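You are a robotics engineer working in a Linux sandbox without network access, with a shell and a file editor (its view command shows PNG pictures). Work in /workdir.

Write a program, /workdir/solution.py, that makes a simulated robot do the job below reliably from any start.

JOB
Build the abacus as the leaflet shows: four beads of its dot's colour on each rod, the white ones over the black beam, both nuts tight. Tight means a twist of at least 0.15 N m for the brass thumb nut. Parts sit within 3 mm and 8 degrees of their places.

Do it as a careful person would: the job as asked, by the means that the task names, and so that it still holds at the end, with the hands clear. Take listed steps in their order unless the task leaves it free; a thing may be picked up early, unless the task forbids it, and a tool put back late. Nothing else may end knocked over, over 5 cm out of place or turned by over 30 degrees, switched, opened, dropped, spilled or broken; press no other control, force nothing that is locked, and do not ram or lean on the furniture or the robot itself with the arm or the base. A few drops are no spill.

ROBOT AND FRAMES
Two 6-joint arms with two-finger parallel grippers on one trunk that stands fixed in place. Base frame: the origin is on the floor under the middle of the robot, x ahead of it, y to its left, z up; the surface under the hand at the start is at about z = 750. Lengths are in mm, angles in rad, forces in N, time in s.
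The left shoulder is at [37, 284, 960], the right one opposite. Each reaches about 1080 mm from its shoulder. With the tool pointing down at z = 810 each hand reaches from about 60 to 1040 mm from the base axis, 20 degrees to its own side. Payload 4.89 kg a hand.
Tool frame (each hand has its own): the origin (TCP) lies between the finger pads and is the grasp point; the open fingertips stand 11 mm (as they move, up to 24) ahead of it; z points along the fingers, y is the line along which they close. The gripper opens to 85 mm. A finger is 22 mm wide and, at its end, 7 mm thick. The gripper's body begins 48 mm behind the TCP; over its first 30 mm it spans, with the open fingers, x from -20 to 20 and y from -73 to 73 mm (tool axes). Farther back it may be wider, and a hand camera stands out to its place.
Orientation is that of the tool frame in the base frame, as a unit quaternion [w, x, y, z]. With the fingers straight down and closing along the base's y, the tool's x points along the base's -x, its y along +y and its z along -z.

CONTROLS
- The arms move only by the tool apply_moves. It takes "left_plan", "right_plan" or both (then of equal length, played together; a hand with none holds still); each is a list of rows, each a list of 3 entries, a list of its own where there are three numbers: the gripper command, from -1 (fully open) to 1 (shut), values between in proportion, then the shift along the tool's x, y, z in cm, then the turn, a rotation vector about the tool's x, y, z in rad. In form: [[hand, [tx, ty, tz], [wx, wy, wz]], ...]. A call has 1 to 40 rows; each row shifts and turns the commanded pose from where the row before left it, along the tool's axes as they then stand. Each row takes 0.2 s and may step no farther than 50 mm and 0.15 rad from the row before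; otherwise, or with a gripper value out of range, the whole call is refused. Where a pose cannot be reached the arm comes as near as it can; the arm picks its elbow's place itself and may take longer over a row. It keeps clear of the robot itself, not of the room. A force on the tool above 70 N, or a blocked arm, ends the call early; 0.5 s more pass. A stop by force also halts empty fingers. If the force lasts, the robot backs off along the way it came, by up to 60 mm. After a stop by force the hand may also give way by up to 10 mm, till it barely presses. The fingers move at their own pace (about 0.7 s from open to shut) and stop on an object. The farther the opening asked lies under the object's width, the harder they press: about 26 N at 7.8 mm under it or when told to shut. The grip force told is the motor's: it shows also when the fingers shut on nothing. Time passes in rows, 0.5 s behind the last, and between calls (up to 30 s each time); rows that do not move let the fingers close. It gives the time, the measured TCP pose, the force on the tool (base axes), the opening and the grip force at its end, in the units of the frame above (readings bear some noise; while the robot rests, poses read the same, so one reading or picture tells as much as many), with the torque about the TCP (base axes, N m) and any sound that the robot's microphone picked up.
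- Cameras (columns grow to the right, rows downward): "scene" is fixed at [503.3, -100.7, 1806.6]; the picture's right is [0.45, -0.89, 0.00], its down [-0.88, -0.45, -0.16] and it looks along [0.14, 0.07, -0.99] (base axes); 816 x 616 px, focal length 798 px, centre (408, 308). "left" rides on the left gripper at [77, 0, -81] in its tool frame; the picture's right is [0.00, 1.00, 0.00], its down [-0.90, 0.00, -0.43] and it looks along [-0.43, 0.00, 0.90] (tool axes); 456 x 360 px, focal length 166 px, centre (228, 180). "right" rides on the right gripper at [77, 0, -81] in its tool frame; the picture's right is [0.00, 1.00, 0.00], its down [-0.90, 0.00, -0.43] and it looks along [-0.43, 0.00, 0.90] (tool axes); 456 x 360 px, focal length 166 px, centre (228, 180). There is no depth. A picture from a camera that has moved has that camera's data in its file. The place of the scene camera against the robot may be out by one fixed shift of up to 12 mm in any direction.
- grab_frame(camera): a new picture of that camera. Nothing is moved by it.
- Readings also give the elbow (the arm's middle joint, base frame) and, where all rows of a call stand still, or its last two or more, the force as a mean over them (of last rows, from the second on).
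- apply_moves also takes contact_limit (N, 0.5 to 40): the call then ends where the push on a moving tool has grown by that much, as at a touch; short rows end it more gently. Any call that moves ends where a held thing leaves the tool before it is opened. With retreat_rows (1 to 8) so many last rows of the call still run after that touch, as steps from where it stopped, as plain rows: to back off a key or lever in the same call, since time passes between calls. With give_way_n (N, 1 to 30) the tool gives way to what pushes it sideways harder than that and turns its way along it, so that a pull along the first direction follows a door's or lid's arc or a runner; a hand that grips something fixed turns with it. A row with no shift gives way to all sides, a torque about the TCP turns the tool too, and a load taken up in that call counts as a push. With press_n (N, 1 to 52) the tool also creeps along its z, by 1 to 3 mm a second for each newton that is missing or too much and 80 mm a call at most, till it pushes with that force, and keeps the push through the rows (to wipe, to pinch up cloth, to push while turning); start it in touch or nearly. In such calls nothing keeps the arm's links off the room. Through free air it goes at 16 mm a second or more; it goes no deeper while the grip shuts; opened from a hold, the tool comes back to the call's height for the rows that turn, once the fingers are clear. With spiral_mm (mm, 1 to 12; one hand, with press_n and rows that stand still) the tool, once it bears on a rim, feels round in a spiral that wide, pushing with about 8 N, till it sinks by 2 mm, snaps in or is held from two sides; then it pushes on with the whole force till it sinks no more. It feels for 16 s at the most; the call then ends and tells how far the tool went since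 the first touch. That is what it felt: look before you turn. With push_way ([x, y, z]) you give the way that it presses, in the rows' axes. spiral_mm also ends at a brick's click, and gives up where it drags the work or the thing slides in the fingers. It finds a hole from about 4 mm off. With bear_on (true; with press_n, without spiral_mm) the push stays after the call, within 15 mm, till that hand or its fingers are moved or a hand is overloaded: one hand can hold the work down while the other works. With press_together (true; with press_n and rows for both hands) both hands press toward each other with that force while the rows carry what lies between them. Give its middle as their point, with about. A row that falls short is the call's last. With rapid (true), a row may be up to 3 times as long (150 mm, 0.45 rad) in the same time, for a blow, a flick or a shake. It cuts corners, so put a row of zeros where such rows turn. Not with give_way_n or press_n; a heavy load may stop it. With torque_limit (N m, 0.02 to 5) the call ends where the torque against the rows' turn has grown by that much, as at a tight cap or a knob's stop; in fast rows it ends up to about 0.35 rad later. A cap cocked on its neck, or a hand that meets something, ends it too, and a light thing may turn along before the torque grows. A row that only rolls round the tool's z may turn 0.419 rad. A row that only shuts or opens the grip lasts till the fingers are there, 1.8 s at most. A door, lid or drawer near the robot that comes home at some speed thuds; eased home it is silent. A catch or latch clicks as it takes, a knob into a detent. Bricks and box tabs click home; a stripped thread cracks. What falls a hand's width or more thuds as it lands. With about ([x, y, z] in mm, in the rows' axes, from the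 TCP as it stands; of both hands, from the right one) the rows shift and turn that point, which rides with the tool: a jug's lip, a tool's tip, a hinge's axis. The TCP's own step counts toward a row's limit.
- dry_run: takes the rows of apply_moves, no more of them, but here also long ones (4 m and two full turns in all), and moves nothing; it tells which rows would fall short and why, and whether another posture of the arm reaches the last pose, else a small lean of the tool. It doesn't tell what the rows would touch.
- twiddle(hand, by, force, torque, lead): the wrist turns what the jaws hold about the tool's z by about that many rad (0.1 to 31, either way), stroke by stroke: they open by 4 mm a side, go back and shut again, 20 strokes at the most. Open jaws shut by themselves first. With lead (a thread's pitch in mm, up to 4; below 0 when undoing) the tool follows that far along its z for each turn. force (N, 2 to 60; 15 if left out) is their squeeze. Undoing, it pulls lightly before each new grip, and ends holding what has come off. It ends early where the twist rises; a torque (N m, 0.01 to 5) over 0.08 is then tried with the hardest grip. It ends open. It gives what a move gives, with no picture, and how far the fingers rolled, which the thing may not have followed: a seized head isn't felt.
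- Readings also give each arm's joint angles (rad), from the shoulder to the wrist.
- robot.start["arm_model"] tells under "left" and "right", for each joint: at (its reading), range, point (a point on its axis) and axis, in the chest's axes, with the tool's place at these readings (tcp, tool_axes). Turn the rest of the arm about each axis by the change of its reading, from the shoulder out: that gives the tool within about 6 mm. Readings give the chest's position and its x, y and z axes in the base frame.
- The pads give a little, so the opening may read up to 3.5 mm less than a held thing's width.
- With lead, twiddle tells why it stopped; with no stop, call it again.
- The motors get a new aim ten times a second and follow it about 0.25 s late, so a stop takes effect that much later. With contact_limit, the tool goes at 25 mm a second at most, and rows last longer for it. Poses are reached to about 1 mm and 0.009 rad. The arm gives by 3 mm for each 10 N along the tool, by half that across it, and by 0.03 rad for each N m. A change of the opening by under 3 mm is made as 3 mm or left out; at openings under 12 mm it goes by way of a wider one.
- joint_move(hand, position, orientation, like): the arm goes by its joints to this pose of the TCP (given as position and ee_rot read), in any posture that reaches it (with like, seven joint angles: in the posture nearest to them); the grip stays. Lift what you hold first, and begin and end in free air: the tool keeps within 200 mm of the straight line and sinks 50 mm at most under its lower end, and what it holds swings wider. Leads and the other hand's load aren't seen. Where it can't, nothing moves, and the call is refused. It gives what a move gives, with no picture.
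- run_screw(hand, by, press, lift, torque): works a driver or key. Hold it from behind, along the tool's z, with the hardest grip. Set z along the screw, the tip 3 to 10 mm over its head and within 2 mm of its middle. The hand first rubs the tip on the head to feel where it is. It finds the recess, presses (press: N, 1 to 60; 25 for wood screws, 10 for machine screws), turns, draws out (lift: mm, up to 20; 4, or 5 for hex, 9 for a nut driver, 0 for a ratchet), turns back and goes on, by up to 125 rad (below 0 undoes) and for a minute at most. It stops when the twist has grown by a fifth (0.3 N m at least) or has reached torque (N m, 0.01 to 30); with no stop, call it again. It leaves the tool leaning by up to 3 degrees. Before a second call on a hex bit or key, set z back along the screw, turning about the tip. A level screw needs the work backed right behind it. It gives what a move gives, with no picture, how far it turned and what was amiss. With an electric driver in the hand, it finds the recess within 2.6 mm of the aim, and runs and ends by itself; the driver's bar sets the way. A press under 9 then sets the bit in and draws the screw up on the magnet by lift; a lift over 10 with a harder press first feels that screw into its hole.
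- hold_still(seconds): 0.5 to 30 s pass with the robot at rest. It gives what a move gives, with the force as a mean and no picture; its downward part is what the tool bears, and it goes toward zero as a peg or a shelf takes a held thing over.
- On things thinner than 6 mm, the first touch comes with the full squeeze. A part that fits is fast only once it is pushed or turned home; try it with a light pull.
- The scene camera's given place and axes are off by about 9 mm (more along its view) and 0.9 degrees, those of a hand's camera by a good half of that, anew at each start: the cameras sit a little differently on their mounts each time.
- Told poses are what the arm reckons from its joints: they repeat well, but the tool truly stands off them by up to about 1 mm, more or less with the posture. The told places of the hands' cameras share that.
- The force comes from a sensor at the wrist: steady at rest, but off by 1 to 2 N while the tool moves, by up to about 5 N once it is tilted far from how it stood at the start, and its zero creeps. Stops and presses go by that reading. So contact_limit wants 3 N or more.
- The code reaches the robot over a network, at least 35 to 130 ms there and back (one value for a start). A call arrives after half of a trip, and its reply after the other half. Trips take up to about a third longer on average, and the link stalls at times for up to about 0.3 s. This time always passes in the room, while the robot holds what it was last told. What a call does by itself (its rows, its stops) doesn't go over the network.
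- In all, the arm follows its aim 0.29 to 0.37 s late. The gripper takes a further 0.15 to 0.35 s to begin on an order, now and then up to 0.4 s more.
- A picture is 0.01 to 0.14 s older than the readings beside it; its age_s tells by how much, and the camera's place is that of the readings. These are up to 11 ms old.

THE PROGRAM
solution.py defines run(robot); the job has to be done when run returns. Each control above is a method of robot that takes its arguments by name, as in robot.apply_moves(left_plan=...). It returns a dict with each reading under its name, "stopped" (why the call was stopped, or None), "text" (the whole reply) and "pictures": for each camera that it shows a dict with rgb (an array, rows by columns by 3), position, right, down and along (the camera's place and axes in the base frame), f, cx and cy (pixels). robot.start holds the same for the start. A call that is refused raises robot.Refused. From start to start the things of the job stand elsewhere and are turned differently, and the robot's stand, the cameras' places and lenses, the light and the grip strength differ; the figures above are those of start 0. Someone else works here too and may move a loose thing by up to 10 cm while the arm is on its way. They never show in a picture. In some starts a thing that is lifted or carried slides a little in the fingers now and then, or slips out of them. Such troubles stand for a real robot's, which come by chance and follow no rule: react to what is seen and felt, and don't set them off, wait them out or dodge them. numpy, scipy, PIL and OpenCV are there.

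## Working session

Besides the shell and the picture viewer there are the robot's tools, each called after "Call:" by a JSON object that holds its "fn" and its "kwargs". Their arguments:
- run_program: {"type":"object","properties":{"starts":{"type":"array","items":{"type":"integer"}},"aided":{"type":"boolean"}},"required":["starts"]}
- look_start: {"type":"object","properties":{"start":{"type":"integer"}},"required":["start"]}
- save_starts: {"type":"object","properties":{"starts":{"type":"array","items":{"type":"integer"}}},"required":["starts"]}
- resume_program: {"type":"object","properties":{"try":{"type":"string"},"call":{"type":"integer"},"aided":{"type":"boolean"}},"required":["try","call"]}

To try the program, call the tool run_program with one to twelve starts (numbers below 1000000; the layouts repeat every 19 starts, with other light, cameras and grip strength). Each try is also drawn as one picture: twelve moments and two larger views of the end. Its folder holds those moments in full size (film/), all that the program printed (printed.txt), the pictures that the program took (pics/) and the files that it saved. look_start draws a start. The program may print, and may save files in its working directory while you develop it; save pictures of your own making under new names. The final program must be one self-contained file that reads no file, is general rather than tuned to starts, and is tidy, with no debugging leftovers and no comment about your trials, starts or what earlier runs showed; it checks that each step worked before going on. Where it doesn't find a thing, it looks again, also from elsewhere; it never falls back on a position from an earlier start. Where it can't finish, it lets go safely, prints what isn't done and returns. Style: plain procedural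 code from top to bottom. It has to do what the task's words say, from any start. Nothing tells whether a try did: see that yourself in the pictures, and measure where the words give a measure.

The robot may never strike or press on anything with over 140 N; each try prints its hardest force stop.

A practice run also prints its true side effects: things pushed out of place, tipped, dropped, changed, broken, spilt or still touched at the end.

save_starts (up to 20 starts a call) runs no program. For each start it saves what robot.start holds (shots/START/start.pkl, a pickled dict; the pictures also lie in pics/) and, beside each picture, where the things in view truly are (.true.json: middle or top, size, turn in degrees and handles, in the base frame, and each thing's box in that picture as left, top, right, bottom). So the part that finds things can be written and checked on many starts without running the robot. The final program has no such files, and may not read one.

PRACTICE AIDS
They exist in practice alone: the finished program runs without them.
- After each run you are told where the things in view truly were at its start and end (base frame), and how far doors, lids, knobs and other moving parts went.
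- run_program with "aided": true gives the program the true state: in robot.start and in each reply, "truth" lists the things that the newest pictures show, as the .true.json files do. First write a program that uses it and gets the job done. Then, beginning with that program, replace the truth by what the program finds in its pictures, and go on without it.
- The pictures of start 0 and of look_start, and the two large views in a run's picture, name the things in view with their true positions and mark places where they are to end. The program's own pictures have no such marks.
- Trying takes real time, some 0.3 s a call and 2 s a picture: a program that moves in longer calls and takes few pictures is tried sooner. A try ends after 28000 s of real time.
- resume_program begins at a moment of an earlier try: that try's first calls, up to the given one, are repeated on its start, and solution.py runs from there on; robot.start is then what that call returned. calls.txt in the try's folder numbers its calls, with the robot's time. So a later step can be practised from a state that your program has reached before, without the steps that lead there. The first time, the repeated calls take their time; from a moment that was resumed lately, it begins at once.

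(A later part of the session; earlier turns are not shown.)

```bash
cd /workdir; cat src/40_motion.py src/50_survey.py
```

```text
# ---------------------------------------------------------------- the arms and the room

def tool(hand):
    w, x, y, z = state["now"][hand + "_ee_rot"]
    place = np.array(state["now"][hand + "_position"], float) + state["offsets"][hand]
    return place, Rotation.from_quat([x, y, z, w]).as_matrix()


def gap(hand):
    return state["now"][hand + "_finger_gap"]


def side(hand):
    return 1 if hand == "left" else -1


def other(hand):
    return "right" if hand == "left" else "left"


def posture(hand, pose):
    """The arm at a pose: how far it is stretched, its last joint's angle and its wrist's place."""
    p, R = pose
    root = state["roots"][hand]
    wrist = p - WRIST * R[:, 2] - root
    bearing = heading(wrist) + side(hand) * np.arcsin(min(134 / np.hypot(*wrist[:2]), 1))
    across = spin(bearing)[:, 1]
    out = unit(np.cross(R[:, 2], across))
    inner = wrist - 100 * out
    stretch = np.linalg.norm(inner - (inner @ across) * across)
    if abs(R[:, 2] @ across) > 0.85:
        stretch = np.inf
    return stretch, np.arctan2(out @ R[:, 1], -out @ R[:, 0]), root + inner, across


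def reaches(hand, pose, spare=0.0):
    stretch, roll = posture(hand, pose)[:2]
    return 260 < stretch < 810 - spare and abs(roll) < 2.85


def finger_tip(opening):
    """How far the fingertips stand ahead of the TCP."""
    return np.interp(opening, (0, 26, 40, 55, 70, 85), (24.0, 23.7, 23.0, 20.8, 17.0, 11.5))


def hand_boxes(opening):
    """The gripper as boxes (low, high) in the tool frame; the fingers' ends come first."""
    half, tip = opening / 2, finger_tip(opening)
    fingers = [((-11, half, tip - 8), (11, half + 7.5, tip)), ((-11, half, tip - 40), (11, half + 14, tip - 8)),
               ((-20, min(half, 14), -60), (20, half + 34, tip - 40))]
    boxes = []
    for low, high in fingers:
        boxes += [(low, high), ((low[0], -high[1], low[2]), (high[0], -low[1], high[2]))]
    return boxes + [((-22, -70, -103), (22, 70, -48)), ((-40, -40, -290), (40, 40, -85)),
                    ((-58, -22, -126), (-35, 22, -85)), ((40, -15, -125), (100, 15, -80))]


def box_points(low, high, step):
    axes = [np.linspace(a, b, int(np.ceil((b - a) / step)) + 1) for a, b in zip(low, high)]
    points = np.stack(np.meshgrid(*axes), -1).reshape(-1, 3)
    return points[np.any((points == low) | (points == high), 1)]


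@functools.lru_cache(None)
def hand_points(opening):
    return np.vstack([box_points(low, high, 8 if k < 4 else 20) for k, (low, high) in enumerate(hand_boxes(opening))])


def distance_to(points, box):
    pose, low, high = box
    local = (points - pose[0]) @ pose[1]
    out = np.maximum(np.array(low) - local, local - np.array(high))
    return np.linalg.norm(np.maximum(out, 0), axis=-1) + np.minimum(out.max(-1), 0)


def clearance(points, boxes):
    """The least distance from the points to any box; below 0 inside one."""
    middle = points.mean(0)
    size = np.linalg.norm(points - middle, axis=1).max()
    least = np.inf
    for box in boxes:
        if distance_to(middle, box) - size < least:
            least = min(least, distance_to(points, box).min())
    return least


def room_for(hand, pose, opening, boxes):
    """How much room the fingers' ends have at a pose, and how much the rest of the hand and wrist."""
    points = hand_points(round(opening))
    ends = points[:, 2] > finger_tip(opening) - 30
    _, _, inner, across = posture(hand, pose)
    links = np.vstack([inner + np.outer(np.arange(-15, 136, 10) * side(hand), across),
                       np.linspace(inner, apply(pose, (0, 0, -WRIST)), 11)])
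    rest = min(clearance(apply(pose, points[~ends]), boxes), clearance(links, boxes) - LINK_RADIUS)
    if state["stand"] is not None:
        body = [(pose, low, high) for low, high in hand_boxes(opening)[4:]]
        rest = min(rest, clearance(apply(state["stand"], UPRIGHTS), body) - 3)
    return clearance(apply(pose, points[ends]), boxes), rest


def lean_and_yaw(hand, pose):
    """An orientation as the lean of the fingers and a yaw that stays within the wrist's range."""
    lean = swing(-UP, pose[1][:, 2])
    yaw = heading((lean.T @ pose[1] @ DOWN)[:, 0])
    middle = heading(posture(hand, pose)[3]) - np.pi / 2
    return np.append(turn_vector(lean)[:2], middle + wrap(yaw - middle))


def oriented(lean_x, lean_y, yaw):
    return turn([lean_x, lean_y, 0]) @ spin(yaw) @ DOWN


def between(hand, a, b, step):
    """Poses from a to b (without a), at most step and 0.12 rad apart."""
    first, last = lean_and_yaw(hand, a), lean_and_yaw(hand, b)
    count = int(np.ceil(max(np.linalg.norm(b[0] - a[0]) / step, np.linalg.norm(last - first) / 0.12, 1)))
    return [(a[0] + (b[0] - a[0]) * t, oriented(*(first + (last - first) * t)))
            for t in np.arange(1, count + 1) / count]


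# ---------------------------------------------------------------- moving

def play(hand, steps, **options):
    """Runs rows (shift in mm, turn) of one hand; tells whether they ran to their end."""
    command = 1 - 2 * state["opening"][hand] / 85
    rows = [[command, [float(v) / 10 for v in shift], [float(v) for v in rotation]] for shift, rotation in steps]
    for first in range(0, len(rows), 40):
        state["now"] = state["robot"].apply_moves(**{hand + "_plan": rows[first:first + 40]}, **options)
        if state["now"]["stopped"]:
            return False
    return True


def follow(hand, poses, **options):
    steps, last = [], tool(hand)
    for pose in poses:
        shift, rotation = chain(invert(last), pose)
        steps.append((shift, turn_vector(rotation)))
        last = pose
    return play(hand, steps, **options)


def glide(hand, goal, step=30.0, **options):
    return follow(hand, between(hand, tool(hand), goal, step), **options)


def shift_to(hand, place, step=30.0, **options):
    """A straight shift in whole mm along the tool's axes, which the arm makes exactly."""
    shift = np.round(apply(invert(tool(hand)), place))
    count = int(np.ceil(np.linalg.norm(shift) / step))
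    return count == 0 or play(hand, [(shift / count, np.zeros(3))] * count, **options)


def settle(hand, goal):
    """Brings the tool to a pose close by, as exactly as the arm's smallest steps allow."""
    for _ in range(2):
        rotation = np.round(turn_vector(tool(hand)[1].T @ goal[1]) / TURN_STEP) * TURN_STEP
        if np.linalg.norm(rotation) > 0.1:
            glide(hand, goal)
        elif rotation.any():
            play(hand, [(np.zeros(3), rotation)])
    shift_to(hand, goal[0])


def set_fingers(hand, opening):
    state["opening"][hand] = opening
    for _ in range(3):
        before = gap(hand)
        play(hand, [(np.zeros(3), np.zeros(3))])
        if abs(gap(hand) - opening) < 2 or (opening == 0 and abs(gap(hand) - before) < 0.5):
            return


def low_routes(start, goal, held):
    """Ways that carry a thing close over the board and climb only near their upper end."""
    low, high = sorted((start, goal), key=lambda pose: pose[0][2])
    level = low[0][2] + max(CARRY_Z - apply(low, held["grip"][0])[2], 0)
    if high[0][2] - level < 50:
        return
    top = np.append(high[0][:2], level)
    feet = [top + r * spin(k * np.pi / 6)[:, 0] for r in (75, 110, 150, 200, 260) for k in range(12)]
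    for foot in sorted(feet, key=lambda foot: np.linalg.norm(foot - top) + 0.15 * np.linalg.norm(foot - low[0])
                       - 0.7 * min(edge_distance(foot), 130)):
        for over in (0, 25) if edge_distance(foot) > 25 else ():
            stops = [low, (foot, low[1]), (np.append(foot[:2], high[0][2] + over), high[1]), shifted(high, UP * over), high]
            yield stops if low is start else stops[::-1]


def high_routes(hand, start, goal):
    """The straight way, then ways that rise ever higher and draw in toward the shoulder."""
    def raised(pose, z, back):
        inward = unit((state["roots"][hand] - pose[0]) * (1, 1, 0))
        return shifted(pose, UP * max(z - pose[0][2], 0) + back * inward)

    yield [start, goal]
    for back, z in itertools.product((0, 70, 140), (860, 910, 960, 1000, 1050)):
        yield [start, raised(start, z, back), raised(goal, z, back), goal]


def back_routes(hand, start, goal):
    """Ways that first go back along the way by which the hand came."""
    trail = [start] + state["trails"][hand][::-1]
    for count in range(1, len(trail)):
        for stops in high_routes(hand, trail[count], goal):
            yield trail[:count] + stops


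def poses_along(hand, stops, step):
    legs = [(a, b) for a, b in zip(stops, stops[1:])
            if np.linalg.norm(a[0] - b[0]) > 0.5 or np.abs(a[1] - b[1]).max() > 0.005]
    return [pose for a, b in legs for pose in between(hand, a, b, step)]


def travel(hand, goal):
    """Takes the hand, and what it holds, to a pose by a way that keeps clear; tells whether it got there."""
    start, boxes, held = tool(hand), obstacles(hand), state["held"][hand]
    load = held and apply(held["grip"], box_points(*EXTENTS[held["kind"]], 6))

    def room(pose):
        if not reaches(hand, pose, -4):
            return -99.0
        return min(*room_for(hand, pose, gap(hand), boxes), clearance(apply(pose, load), boxes) if held else np.inf)

    def margin(stops, least):
        worst = np.inf
        for pose in stops[1:-1] + poses_along(hand, stops, 15):
            wanted = min([18.0 if held else 25.0] + [free + 0.15 * np.linalg.norm(pose[0] - end) for end, free in ends])
            worst = min(worst, room(pose) - wanted)
            if worst < least:
                break
        return worst

    def widest(routes, least):
        best = (least, None)
        for stops in routes:
            best = max(best, (margin(stops, best[0]), stops), key=lambda option: option[0])
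            if best[0] >= 0:
                break
        return best[1]

    ends = [(start[0], room(start) - 2), (goal[0], room(goal) - 2)]
    route = (held and widest(low_routes(start, goal, held), -0.01) or widest(high_routes(hand, start, goal), -12)
             or widest(back_routes(hand, start, goal), -12))
    if route is None:
        return False
    state["trails"][hand] = (state["trails"][hand] + route[:-1])[-10:]
    if not follow(hand, poses_along(hand, route, 25 if held else 40)):
        return False
    if 2.5 < np.linalg.norm(tool(hand)[0] - goal[0]) < 15:
        glide(hand, goal)
    return np.linalg.norm(tool(hand)[0] - goal[0]) < 5


def rest_pose(hand):
    return np.array([300.0, 430.0 * side(hand), 1050.0]), DOWN


def parked(hand):
    return np.linalg.norm(tool(hand)[0] - rest_pose(hand)[0]) < 10


def park(hand):
    if not parked(hand):
        travel(hand, rest_pose(hand))


def look(camera):
    """A new picture. A hand's camera is placed so that it agrees with the arm's own readings."""
    picture = state["robot"].grab_frame(camera=camera)["pictures"][camera]
    offset, screens = np.zeros(3), []
    if camera in HANDS:
        state["discords"][camera].append(apply(tool(camera), CAMERA) - state["offsets"][camera] - picture["position"])
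        offset = state["offsets"][camera] + np.mean(state["discords"][camera], 0)
        screens = [(tool(camera), np.array(low) - 1, np.array(high) + 1) for low, high in hand_boxes(gap(camera))[:7]]
    return dict(make_view(picture, offset, state["mounts"][camera]), screens=screens,
                tools={hand: tool(hand) for hand in HANDS})


# ---------------------------------------------------------------- the room

def place_on_stand(y, z):
    return chain(state["stand"], (np.array([0.0, y, z]), np.eye(3)))


def fitted_boxes():
    return [(place_on_stand(y, z), *EXTENTS[kind]) for kind, y, z in state["fitted"]]


def stand_boxes():
    """The stand, its plate first, and all that is fitted to it."""
    if state["stand"] is None:
        return []
    boxes = [((-PLATE[0], -PLATE[1], -PLATE[2]), (PLATE[0], PLATE[1], 0))]
    boxes += [((-2, y - 2, 0), (2, y + 2, ROD_TOP)) for y in RODS]
    for y, (r, top) in itertools.product(POSTS, ((8, SHOULDER), (5.5, POST_TOP), (3, STUD_TOP))):
        boxes.append(((-r, y - r, 0), (r, y + r, top)))
    return [(state["stand"], low, high) for low, high in boxes] + fitted_boxes()


def thing_box(thing):
    return (thing["pose"], *EXTENTS[thing["kind"]])


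def leaflet_box():
    """The leaflet leans back, close behind the board."""
    foot = chain(state["board"], (np.array([BOARD[1][0] + 30, 0, 0]), turn([0, 0.5, 0])))
    return foot, (0, -300, -20), (100, 300, 310)


def floors():
    """Boxes round the table, the board and its rests."""
    boxes = [((np.zeros(3), np.eye(3)), (0, -2000, 0), (2000, 2000, TABLE_Z))]
    return boxes + [(state["board"], low, high) for low, high in (BOARD,) + RESTS if state["board"] is not None]


def fixtures(but=None):
    """Boxes round the table and all that stands or lies on it, but for one thing."""
    boxes = floors() + stand_boxes() + ([leaflet_box()] if state["board"] is not None else [])
    return boxes + [thing_box(thing) for thing in state["things"]
                    if but is None or np.linalg.norm(thing["pose"][0] - but["pose"][0]) > 6]


def obstacles(hand):
    """Boxes round all that a hand has to keep clear of, the other hand included."""
    return fixtures() + [(tool(other(hand)), low, high) for low, high in hand_boxes(gap(other(hand)))]


def edge_distance(place):
    """How far inside the board's edge a place lies."""
    return np.min(np.array(BOARD[1][:2]) - np.abs(apply(invert(state["board"]), place)[:2]))


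def floor_at(place):
    """The height of what lies under a place: the stand's plate, the board or the table."""
    if np.all(np.abs(apply(invert(state["stand"]), place)[:2]) < PLATE[:2]):
        return PLATE_Z
    return BOARD_Z if edge_distance(place) > 0 else TABLE_Z


def leaning(yaw, lean):
    """The tool turned by yaw and leaning about its closing line; a lean over 0 lowers the camera."""
    return spin(yaw) @ DOWN @ turn([0, -lean, 0])


def view_from(hand, target, distance, yaw=0.0, lean=0.0, in_open=False):
    """Takes the hand's camera to a view of the target, near the wanted yaw and lean, and looks."""
    boxes, screens = obstacles(hand), stand_boxes() if in_open else []
    turns = itertools.product(np.radians(np.arange(-135, 136, 15)), np.radians(np.arange(0, 51, 10)))
    for a, b in sorted(turns, key=lambda t: np.hypot(t[0] - yaw, 2 * (t[1] - lean))):
        R = leaning(a, b)
        eye = target - distance * R @ unit(np.array([-0.15, 0, 1]))
        pose = (eye - R @ CAMERA, R)
        if not reaches(hand, pose, 5) or screened(eye, target + circle(12, 0), screens).mean() > 0.3:
            continue
        if min(room_for(hand, pose, gap(hand), boxes)) > 25:
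            return look(hand) if travel(hand, pose) else None
    return None


# ---------------------------------------------------------------- the stand and the cameras

def among_parts(view):
    """The view with the fitted parts and the held things marked as hiding what is behind them."""
    held = [(chain(view["tools"][hand], state["held"][hand]["grip"]), *EXTENTS[state["held"][hand]["kind"]])
            for hand in HANDS if state["held"][hand]]
    return dict(view, screens=view["screens"] + fitted_boxes() + held)


def sight_stand(view, low, high):
    """The stand as one picture shows it, whatever the camera's errors are; or None."""
    best, result = 0.35, None
    for guess, colours in spot_stand(view, low, high):
        screens = [(chain(guess, (np.array([0, y, z]), np.eye(3))), *EXTENTS[kind]) for kind, y, z in state["fitted"]]
        pose, share = fit_pose([dict(view, screens=view["screens"] + screens)], guess, SHAPES["stand"],
                               (8, 8, 8, 0.03, 0.03, 0.05), (4, 3, 3, 2, 1.5, 1))
        if share > best and state["colours"] in (None, colours):
            best, result = share, (pose, colours)
    return result


def upright(pose):
    return np.append(pose[0][:2], PLATE_Z), spin(heading(pose[1][:, 0]))


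def track_stand(views):
    """Measures the stand again, also where it has been moved; tells whether it was seen."""
    for attempt in range(3):
        if attempt == 2:
            found = sight_stand(views[-1], state["stand"][0][:2] - 220, state["stand"][0][:2] + 220)
            if found is None:
                return False
            state["stand"] = upright(found[0])
        pose, share = fit_pose([among_parts(view) for view in views], upright(state["stand"]), SHAPES["stand"],
                               (8, 8, 0.3, 1e-4, 1e-4, 0.1), ((3, 2, 1.5, 1), (8, 6, 4, 3, 2, 1.5, 1))[attempt % 2])
        if share > 0.45:
            state["stand"] = pose
            return True
    return False


def calibrate(hand):
    """Finds how the hand's camera sits, from pictures of the stand from several sides."""
    views, poses = [], []
    for yaw, lean, distance in ((0, 10, 310), (50, 10, 270), (35, 40, 220), (0, 50, 210), (-35, 40, 220),
                                (-50, 10, 270), (-90, 0, 280), (-20, 30, 250), (20, 30, 250), (90, 0, 280)):
        view = view_from(hand, state["stand"][0], distance, np.radians(yaw), np.radians(lean))
        found = view and sight_stand(view, state["stand"][0][:2] - 190, state["stand"][0][:2] + 190)
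        if not found:
            continue
        if poses and np.linalg.norm(found[0][0] - poses[-1][0]) > 25:
            views, poses = [], []
        views.append(view)
        poses.append(found[0])
        state["stand"] = upright(found[0])
        if len(views) == 7:
            break
    if len(views) < 4:
        return []

    def arrange(x):
        return [(remount(view, x), (state["stand"][0] + x[6:9], spin(x[9]) @ state["stand"][1])) for view in views]

    marks = corners((-30, -90, 0), (30, 90, 60))
    spread = np.array([5, 5, 10, 0.012, 0.012, 0.012, 10, 10, 2, 0.05])
    rough = least_squares(lambda x: np.concatenate(
        [(project(moved, apply(stand, marks)) - project(view, apply(pose, marks))).ravel()
         for (moved, stand), view, pose in zip(arrange(x), views, poses)] + [x / spread]),
        np.zeros(10), loss="soft_l1", x_scale=spread).x
    x, share = fit(lambda x: arrange(rough + x), spread, SHAPES["stand"], (2, 1.5, 1, 1))
    if share < 0.45:
        return []
    pairs = arrange(rough + x)
    state["mounts"][hand] = (rough + x)[:6]
    state["offsets"][hand] += UP * (PLATE_Z - pairs[0][1][0][2])
    state["stand"] = upright(pairs[0][1])
    return [view for view, _ in pairs]


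def board_behind(stand):
    """Where the board is to be sought: the stand is set out at the middle of its far half."""
    return chain(stand, (np.array([-60.0, 0, -PLATE[2]]), np.eye(3)))


def calibrate_scene(view):
    """Corrects the scene camera by the stand and the board, which the hands have measured."""
    found = sight_stand(view, state["stand"][0][:2] - 120, state["stand"][0][:2] + 120)
    if found is None:
        return
    start = np.append((state["stand"][0] - found[0][0]) @ view["pose"][1], np.zeros(3))
    shape = SHAPES["stand"] + [piece(apply(chain(invert(state["stand"]), state["board"]), corners(*BOARD)))]
    pivot = apply(invert(view["pose"]), state["stand"][0])

    def mount(x):
        return start + np.append(x[:3] + pivot - turn(x[3:]) @ pivot, x[3:])

    x, share = fit(lambda x: [(remount(view, mount(x)), state["stand"])], (3, 3, 12, 0.01, 0.01, 0.015),
                   shape, (5, 4, 3, 2, 1.5, 1))
    state["mounts"]["scene"] = mount(x) if share > 0.3 else start


def find_stand():
    """The stand from the scene picture, else from the hands' pictures of the table."""
    for hand in HANDS:
        park(hand)
    found = sight_stand(look("scene"), (400, -500), (1150, 500))
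    for hand, x, y in itertools.product(HANDS, (600, 800), (250, 0)):
        if found is None:
            park(other(hand))
            target = np.array([x, y * side(hand), BOARD_Z])
            view = view_from(hand, target, 380)
            found = view and sight_stand(view, target[:2] - 300, target[:2] + 300)
    if not found:
        raise GiveUp("the stand is nowhere to be seen")
    state["stand"], state["colours"] = upright(found[0]), found[1]


def get_bearings():
    """Finds the stand and the board, and how all three cameras sit."""
    find_stand()
    state["board"] = board_behind(state["stand"])
    first, views = state["board"], []
    for hand in HANDS:
        for attempt in range(3):
            taken = calibrate(hand)
            if taken:
                break
            find_stand()
        else:
            raise GiveUp("the %s hand's camera does not make out the stand" % hand)
        views += [dict(view, screens=view["screens"] + stand_boxes()) for view in taken]
        park(hand)
    state["board"] = max((fit_pose(views, guess, SHAPES["board"], (30, 30, 0.05, 1e-4, 1e-4, 0.05), (8, 6, 4, 3, 2, 1))
                          for guess in (board_behind(state["stand"]), first)), key=lambda result: result[1])[0]
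    calibrate_scene(look("scene"))
```

```bash
cd /workdir; cat src/55_measure.py src/60_handle.py
```

```text
# ---------------------------------------------------------------- the loose things

def at_height(view, place, z):
    """The point at height z on the camera's ray through a place."""
    eye = view["pose"][0]
    return eye + (place - eye) * (z - eye[2]) / (place[2] - eye[2])


def colour_at(views, place):
    points = place + np.vstack([circle(5, 5), circle(8, 3)])
    red, yellow, _ = np.median(np.vstack([tones_at(view, points) for view in views]), 0)
    if red + yellow < -0.55:
        return "blue"
    if red > 0.55 and red > yellow:
        return "red"
    if yellow > 0.55:
        return "yellow"
    return "white" if max(abs(red), abs(yellow)) < 0.35 else None


def hole_depth(view, pose, z):
    """How much darker than its rim a face is about its middle; 0 where it is turned away."""
    if unit(apply(invert(pose), view["pose"][0]))[2] * np.sign(z) < 0.35:
        return 0.0
    middle = np.vstack([circle(r, z) for r in (0.5, 1.5, 2.5, 3.5)])
    return np.median(tones_at(view, apply(pose, circle(6.5, z)))[:, 2]) - tones_at(view, apply(pose, middle))[:, 2].min()


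def afloat(kind, pose):
    """A penalty for a pose in which a thing would hang in the air or be sunk into what it lies on."""
    points = box_points(*EXTENTS[kind], 6) if kind in BARS else np.vstack([part["points"] for part in SHAPES[kind]])
    return np.clip(0.03 * (abs(clearance(apply(pose, points), floors() + stand_boxes()[:1])) - 2), 0, 0.15)


def best_shift(views, pose, shape, shifts):
    """Of the shifted poses, the one with the most contrast along its outline: (contrast, pose)."""
    total, count = np.zeros(len(shifts)), 1.0
    for view in views:
        local, normals, weight, _ = outline(view, pose, shape)
        if len(local):
            pixels = project(view, apply(pose, local) + shifts[:, None])
            change = sample(view["rgb"], pixels + 0.75 * normals) - sample(view["rgb"], pixels - 0.75 * normals)
            total += np.clip((np.linalg.norm(change, axis=2) - 6) / 25, 0, 1) @ weight
            count += weight.sum()
    return total.max() / count, shifted(pose, shifts[np.argmax(total)])


def measure_round(views, kind, place, quickly=False):
    """The pose of a bead or nut that the last view shows about there, and how well it fits."""
    shape, (low, high) = SHAPES[kind], EXTENTS[kind]
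    rests = [(-low[2], np.eye(3))] + [(high[2], DOWN)] * (kind == "nut")
    results = []
    for floor, (lift, R) in itertools.product((PLATE_Z, BOARD_Z, TABLE_Z), rests):
        start = at_height(views[-1], place, floor + lift)
        if floor == floor_at(start) or floor == BOARD_Z and abs(edge_distance(start)) < 12:
            pose, share = fit_pose(views, (start, R), shape, (4, 4, 0.3, 0.01, 0.01, 1e-4), (4, 3, 2, 1.5, 1))
            results.append((share + (0.06 if quickly or len(views) > 1 else 0.12) * max(R[2, 2], -quickly), pose))
    if not results or not quickly and (max(share for share, _ in results) < 0.66 or abs(edge_distance(place)) < 22):
        tries = []
        place = at_height(views[-1], place, floor_at(at_height(views[-1], place, PLATE_Z + 12)) + 12)
        shifts = np.array(list(itertools.product(*[np.arange(-6, 6.1, 1.5)] * 2, (-1.5, 0.5, 2.5))))
        for tilt, count in ((0.35, 6), (0.8, 10), (1.2, 12), (np.pi / 2, 16)):
            for way in np.arange(count) * 2 * np.pi / count:
                start = best_shift(views, (place, spin(way) @ turn([0, tilt, 0])), shape, shifts)[1]
                tries.append(fit_pose(views, start, shape, (2, 2, 2, 0.15, 0.15, 0.15), (2, 1.5))[::-1])
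        for _, start in sorted(tries, key=lambda result: -result[0])[:5]:
            pose, share = fit_pose(views, start, shape, (3, 3, 2, 0.2, 0.2, 0.2), (2, 1.5, 1, 1))
            results.append((share - afloat(kind, pose), pose))
    share, (p, R) = max(results, key=lambda result: result[0])
    axis = -R[:, 2] if kind == "bead" and R[2, 2] < 0 else R[:, 2]
    return (p, swing(UP, axis)), share


def identify(views, place, quickly=False):
    """The bead or nut about there: its kind, colour and pose, and how sure that is."""
    view, colour = views[-1], colour_at(views, place)
    kinds, options = ("bead",), []
    if colour == "yellow":
        kinds = ("nut",) if any(fitted[0] == "beam" for fitted in state["fitted"]) else ("bead", "nut")
    for kind in kinds:
        pose, share = measure_round(views, kind, place, quickly)
        share -= 0.3 * (not quickly and colour_at(views, pose[0]) != colour)
        hole = np.clip(max(hole_depth(view, pose, z) for z in ((8, -8) if kind == "bead" else (5.5,))) - 0.3, 0, 0.5)
        options.append({"kind": kind, "colour": colour if kind == "bead" else None, "pose": pose,
                        "sure": share + (0.2 * hole - 0.06 if kind == "bead" else -0.4 * hole)})
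    return max(options, key=lambda thing: thing["sure"])


def measure_bar(views, kind, pose):
    """The bar that lies about there, as a thing."""
    shape, tries, results = SHAPES[kind], [], []
    flat, floor = spin(heading(pose[1][:, 0])), floor_at(pose[0])
    lies = [pose] + [(np.append(pose[0][:2], floor + z), flat @ turn([0, roll, 0]))
                     for z, roll in ((6, 0), (13, 0), (10, 0.4), (10, -0.4))]
    for (place, R), yaw in itertools.product(lies, np.linspace(-0.04, 0.04, 5)):
        start = (place, spin(yaw) @ R)
        for axis, reach in ((0, 12), (1, 48), (0, 3)):
            contrast, start = best_shift(views, start, shape, np.outer(np.arange(-reach, reach + 1), start[1][:, axis]))
        tries.append((contrast, start))
    for _, start in sorted(tries, key=lambda result: -result[0])[:8] + [(0, pose)]:
        found, share = fit_pose(views, start, shape, (4, 4, 4, 0.2, 0.2, 0.2), (3, 2, 1.5, 1))
        results.append((share - afloat(kind, found) - 0.4 * (found[1][2, 2] < 0.75), found))
    share, pose = max(results, key=lambda result: result[0])
    return {"kind": kind, "colour": None, "pose": pose, "sure": share}


def loose_things(view, low, high, on_plate=False):
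    """What a picture shows lying between two corners: round the stand, or else on its plate."""
    plate, *frame = stand_boxes()
    view, found = dict(view, screens=view["screens"] + frame + [leaflet_box()]), []
    for kind in BARS:
        if not on_plate and all(fitted[0] != kind for fitted in state["fitted"]):
            bars = [(score, measure_bar([view], kind, pose)) for score, pose in spot_bars(view, low, high, kind)]
            bars = [dict(bar, sure=bar["sure"] + score) for score, bar in bars
                    if bar["sure"] > 0.4 and distance_to(bar["pose"][0], plate) > 8]
            found += sorted(bars, key=lambda bar: -bar["sure"])[:1]
    taken = [thing_box(bar) for bar in found if bar["sure"] > 0.8] + [plate] * (not on_plate)
    for score, place in spot_round(view, low, high):
        if clearance(place[None], taken) > 3 and screened(view["pose"][0], place[None], [plate])[0] == on_plate:
            thing = identify([view], place, quickly=not on_plate)
            if on_plate:
                thing["sure"] *= clearance(thing["pose"][0][None], frame) > 7
            else:
                thing["sure"] += 0.15 if thing["colour"] == "white" else 0.5 * min(score, 0.6)
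            if thing["sure"] > 0.5 and (thing["colour"] or thing["kind"] == "nut"):
                thing["sure"] += min(edge_distance(place) + 70, 0) / 200 + 0.1 * on_plate
                found.append(thing)
    return found


def survey():
    """Lists the loose things anew from the scene picture, with both hands out of the way."""
    for hand in HANDS:
        park(hand)
    view = look("scene")
    if not track_stand([view]):
        find_stand()
    middle = state["board"][0][:2]
    state["things"] = loose_things(view, middle - (250, 520), middle + (200, 520))


def search(wanted):
    """Goes round the stand and over the table with the hands' cameras till a wanted thing shows up."""
    round_stand = [(apply(state["stand"], (0, y, 0)), 240, yaw, lean)
                   for y, yaw, lean in ((0, 0, 0.5), (40, -1.3, 0.3), (-40, 1.3, 0.3))]
    over_table = [(apply(state["board"], (x, y, 0)), 300, -0.6 * np.sign(y) * (x > 0), 0)
                  for x, y in ((-90, -130), (-90, -380), (110, -380), (110, -130),
                               (110, 130), (110, 380), (-90, 380), (-90, 130))]
    for index, (target, distance, yaw, lean) in enumerate(round_stand + over_table):
        hand = "left" if target[1] > state["stand"][0][1] + 1 else "right"
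        park(other(hand))
        view = view_from(hand, target, distance, yaw, lean)
        for on_plate in (False, True)[:1 + (index < len(round_stand))] if view else ():
            for thing in filter(wanted, loose_things(view, target[:2] - 170, target[:2] + 170, on_plate)):
                forget(thing["pose"][0], 12)
                state["things"].append(thing)
        if any(map(wanted, state["things"])):
            return


def forget(place, reach):
    state["things"] = [thing for thing in state["things"] if np.linalg.norm(thing["pose"][0] - place) > reach]


def remeasure(thing, views):
    """Measures a listed thing in pictures from close by. Gives how well it fits, 0 if it is not there."""
    views = [dict(view, screens=view["screens"] + stand_boxes()[1:]) for view in views]
    place = thing["pose"][0]
    if thing["kind"] in BARS:
        found = measure_bar(views, thing["kind"], thing["pose"])
    else:
        found = identify(views, place)
        if found["sure"] < 0.6:
            spots = spot_round(views[-1], place[:2] - 45, place[:2] + 45)
            others = [identify(views, spot) for _, spot in spots if np.linalg.norm((spot - place)[:2]) < 18]
            found = max([found] + others, key=lambda option: option["sure"])
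    astray = thing["kind"] not in BARS and edge_distance(place) < -45
    if found["sure"] < (0.27 if len(views) > 1 else 0.5 if astray else 0.35):
        return 0.0
    if fit_pose(views[-1:], found["pose"], SHAPES[found["kind"]], (0.5, 0.5, 0.5, 0.01, 0.01, 0.01), (1.5, 1))[1] < 0.2:
        return 0.0
    thing.update(found, sure=thing["sure"])
    return found["sure"]


# ---------------------------------------------------------------- taking and laying down

def holding(lean, x, z, roll=0.0):
    """The pose in the tool frame of a thing that is held with this lean and roll, at x and z."""
    return np.array([x, 0.0, z]), turn([roll, 0, 0]) @ turn([0, lean, 0]) @ DOWN @ spin(np.pi / 2)


def lean_of(grip):
    return np.arctan2(-grip[1][0, 2], -grip[1][2, 2])


def yaws_of(kind):
    return (0, np.pi) if kind in BARS else np.arange(24) * np.pi / 12


def effort(hand, pose):
    """A cost for a turned, leaning or stretched arm."""
    return (0.25 * abs(lean_and_yaw(hand, pose)[2]) + angle_between(pose[1][:, 2], -UP)
            + max(posture(hand, pose)[0] - 780, 0) / 60)


def hand_beside(y):
    """The hand on the side of this post."""
    return "left" if state["stand"][1][1, 1] * y > 0 else "right"


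def tool_poses(hand, grip, target, yaws, rise, spare=0.0):
    """The tool poses in reach that have the held thing at the target, the easiest first."""
    poses = [chain((target[0], target[1] @ spin(yaw)), invert(grip)) for yaw in yaws]
    poses = [pose for pose in poses if reaches(hand, pose, spare) and reaches(hand, shifted(pose, UP * rise), spare)]
    return sorted(poses, key=lambda pose: effort(hand, pose))


def over_place(hand, part, grip, boxes, spare=0.0):
    """The tool pose in which the held part is just clear over its rod or studs; or None."""
    kind, y, _ = part
    if abs(lean_of(grip)) > (0.06 if kind == "nut" else 0.95) or kind == "nut" and hand != hand_beside(y):
        return None
    for pose in tool_poses(hand, grip, place_on_stand(y, HOVER[kind]), yaws_of(kind), 15, spare):
        lowered = shifted(pose, UP * (RELEASE[kind] - HOVER[kind]))
        if min(room_for(hand, lowered, OPEN, boxes)) > (2.5 if kind == "bead" else -3):
            return pose
    return None


def plan_grasp(hand, thing, part, shunned):
    """The best way to take a thing: (cost, tool pose, grip, whether it can go straight to its place).
    The fingertips pass its middle where there is room; the last resort is a pinch at its top."""
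    kind, boxes = thing["kind"], fixtures(thing)
    leans = (10, 20) if kind in BARS else (8, 16, 25, 35, 45, 60, 75, 90, 110, 135)
    options = []
    for lean in np.radians((0, *leans, *np.negative(leans))):
        direct = part is not None and over_place(hand, part, holding(lean, 0, 18), boxes, 10) is not None
        for roll in (0, 0.15, -0.15, 0.3, -0.3) if kind in BARS else (0,):
            for pose in tool_poses(hand, holding(lean, 0, 18, roll), thing["pose"], yaws_of(kind), RISE):
                if pose[1][2, 2] < -0.62 and all(np.linalg.norm(turn_vector(pose[1].T @ R)) > 0.3 for R in shunned):
                    cost = effort(hand, pose) + abs(lean) * (0.5 + 2 * (abs(lean) > 0.8)) + 2 * abs(pose[1][2, 1])
                    options.append((cost + 6 * abs(roll) + 4 * (not direct), pose, lean, roll, direct))
    best = (np.inf, None, None, False)
    for cost, pose, lean, roll, direct in sorted(options, key=lambda option: option[0]):
        if cost >= best[0]:
            break
        low_side = 0 if kind == "nut" and direct else -np.sign(pose[1][2, 0])
        for x, depth, spare in GRIPS + PINCHES * (roll == 0):
            grip = holding(lean, x * low_side, finger_tip(26) - depth + (1.5 if kind in BARS else 0), roll)
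            grasp = (thing["pose"][0] - pose[1] @ grip[0], pose[1])
            ends, rest = room_for(hand, grasp, OPEN, boxes)
            if rest < 4:
                break
            if ends > spare:
                beside = min(room_for(hand, shifted(grasp, UP * 6), OPEN, boxes))
                firm = spare > 0 and x < 8
                total = (cost + 0.02 * (6 - depth + 12 * abs(roll)) ** 3 + 0.25 * max(7 - beside, 0)
                         + 0.08 * max(14 - rest, 0) + 4 * (direct and not firm) + 4 * (spare < 0))
                best = min(best, (total, grasp, grip, direct and firm), key=lambda option: option[0])
                break
    return best


def feel_down(hand, place, step=3.0, limit=4.0):
    """Moves slowly to a place and stops at a touch; gives how far short it stopped."""
    shift_to(hand, place, step, contact_limit=limit)
    return np.linalg.norm(tool(hand)[0] - place)


def rise(hand, by, step=15.0):
    return shift_to(hand, tool(hand)[0] + UP * by, step)


def holds(hand):
    """Whether the fingers still have a thing between them; if it has gone, they open."""
    if state["held"][hand] and not 17 < gap(hand) < 29:
        let_go(hand)
    return state["held"][hand] is not None


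def let_go(hand):
    set_fingers(hand, OPEN)
    state["held"][hand] = None


def sort_of(thing):
    return thing["kind"], thing["colour"]


def inspect(hand, thing):
    """Views of a thing from above and, unless it plainly lies flat, from two sides; none if it is not there."""
    place = thing["pose"][0]
    view = view_from(hand, place, 280, in_open=True) or view_from(hand, place, 330)
    if view is None or seen(view, apply(state["stand"], circle(40, 0))).mean() > 0.8 and not track_stand([view]):
        return []
    views, share = [view], remeasure(thing, [view])
    if share and (share < 0.6 or thing["pose"][1][2, 2] < 0.99):
        for yaw in (-0.8, 0.8):
            view = view_from(hand, thing["pose"][0], 240 if thing["kind"] in BARS else 170, yaw, 0.55, in_open=True)
            views += [view] if view else []
        share = remeasure(thing, views)
    return views if share else []


def take(thing, wanted, part):
    """Picks a thing up, after a last look from close by. Gives the hand, or None."""
    shunned = thing.setdefault("shunned", [])
    costs = {hand: plan_grasp(hand, thing, part, shunned)[0] - 0.002 * side(hand) * thing["pose"][0][1]
             + 0.5 * parked(hand) for hand in HANDS}
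    hand = min(HANDS, key=lambda h: min(costs[h], 50 - 0.001 * side(h) * thing["pose"][0][1]))
    park(other(hand))
    set_fingers(hand, OPEN)
    views = inspect(hand, thing)
    for attempt in range(5):
        if not views or sort_of(thing) != wanted:
            return None
        _, grasp, grip, direct = plan_grasp(hand, thing, part, shunned)
        if grasp is None:
            shunned.clear()
            return None
        hover = shifted(grasp, UP * RISE)
        if attempt and (attempt > 2 or np.linalg.norm(tool(hand)[0] - hover[0]) < 8):
            break
        share = travel(hand, hover) and remeasure(thing, views + [look(hand)])
        if not share:
            return None
    travel(hand, hover)
    settle(hand, hover)
    short = feel_down(hand, grasp[0])
    if short > 3:
        shunned.append(grasp[1])
        rise(hand, RISE - short)
        return None
    shift_to(hand, np.append(grasp[0][:2], tool(hand)[0][2] + bool(state["now"]["stopped"])))
    place, axes = chain(invert(tool(hand)), thing["pose"])
    doubtful = share < 0.5 and thing["pose"][1][2, 2] < 0.9
    state["held"][hand] = {"kind": thing["kind"], "colour": thing["colour"], "direct": direct and not doubtful,
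                           "grip": holding(lean_of((place, axes)), place[0], place[2])}
    set_fingers(hand, 0)
    gripped = holds(hand)
    rise(hand, RISE, 8)
    if not (gripped and holds(hand)):
        return None
    forget(thing["pose"][0], 0)
    return hand


def measure_grip(hand, view):
    """Measures how the thing lies in the fingers; tells whether it could be made out."""
    held = state["held"][hand]
    bar = held["kind"] in BARS

    def fit_from(grip, slack):
        spread = (slack, 0.4, slack, slack / (25 if bar else 60), slack / 20, 0.005)
        x, share = fit(lambda x: [(view, chain(view["tools"][hand], nudged(grip, x)))], spread, SHAPES[held["kind"]],
                       (6, 4, 3, 2, 1.5, 1) if bar else (3, 2, 1.5, 1))
        return share, nudged(grip, x)

    best = fit_from(held["grip"], 0.5)
    if bar or best[0] < 0.5 or np.linalg.norm(best[1][0] - held["grip"][0]) > 1.2:
        leans = (0, -0.08, 0.08, -0.16, 0.16) if bar else (0, -0.25, 0.25)
        for lean, x, z, roll in itertools.product(leans, (0, -5, 5), (0, -3, 4), (0, -0.2, 0.2) if bar else (0,)):
            start = nudged(held["grip"], np.array([x, 0, z, roll, lean, 0]))
            best = max(best, fit_from(start, 3.0), key=lambda result: result[0])
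            if best[0] > 0.72:
                break
        best = fit_from(best[1], 3.0)
    if best[0] > 0.35:
        held["grip"] = best[1]
    return best[0] > 0.35


def lay_down(hand, keep_off=()):
    """Lays the held thing, as nearly flat as the hand can, on a free spot of the board that both hands reach."""
    held, boxes = state["held"][hand], obstacles(hand)
    if held["kind"] in BARS:
        measure_grip(hand, look(hand))
    kind, lean = held["kind"], lean_of(held["grip"])
    flat = holding(lean, 0, 0)[1].T @ holding(np.clip(lean, -0.85, 0.85), 0, 0)[1]
    grip = (held["grip"][0], held["grip"][1] @ flat)
    load = apply(held["grip"], box_points(*EXTENTS[kind], 6))
    spots = apply(state["board"], [(x, y, 0) for x in range(-120, 121, 20) for y in range(-270, 271, 20)])
    others = stand_boxes() + [thing_box(thing) for thing in state["things"]] + list(keep_off)
    room = np.min([distance_to(spots, box) for box in others + [(state["board"], *rest) for rest in RESTS]], 0)
    far = np.max([np.linalg.norm((spots - state["roots"][h])[:, :2], axis=1) for h in HANDS], 0)
    costs = (3 * np.maximum(60 - room, 0) + np.maximum(far - 860, 0)
             + 0.1 * np.linalg.norm(spots - tool(hand)[0], axis=1))
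    for spot in spots[np.argsort(costs)[:120]]:
        for pose in tool_poses(hand, grip, (spot, np.eye(3)), np.arange(12) * np.pi / 6, RISE + 15):
            lowest = np.vstack([apply(pose, load) + UP * 0.5, apply(pose, hand_points(26))])[:, 2].min()
            pose = shifted(pose, UP * (BOARD_Z + 1.5 - lowest))
            above = shifted(pose, UP * 6)
            if min(*room_for(hand, above, OPEN, boxes), clearance(apply(above, load), boxes + list(keep_off))) < 6:
                continue
            if travel(hand, shifted(pose, UP * RISE)):
                feel_down(hand, pose[0])
                let_go(hand)
                state["things"].append({"kind": kind, "colour": held["colour"], "sure": 2.0,
                                        "pose": chain(tool(hand), held["grip"])})
                rise(hand, RISE)
            if not holds(hand):
                return
    raise GiveUp("no room to lay the %s down" % kind)
```

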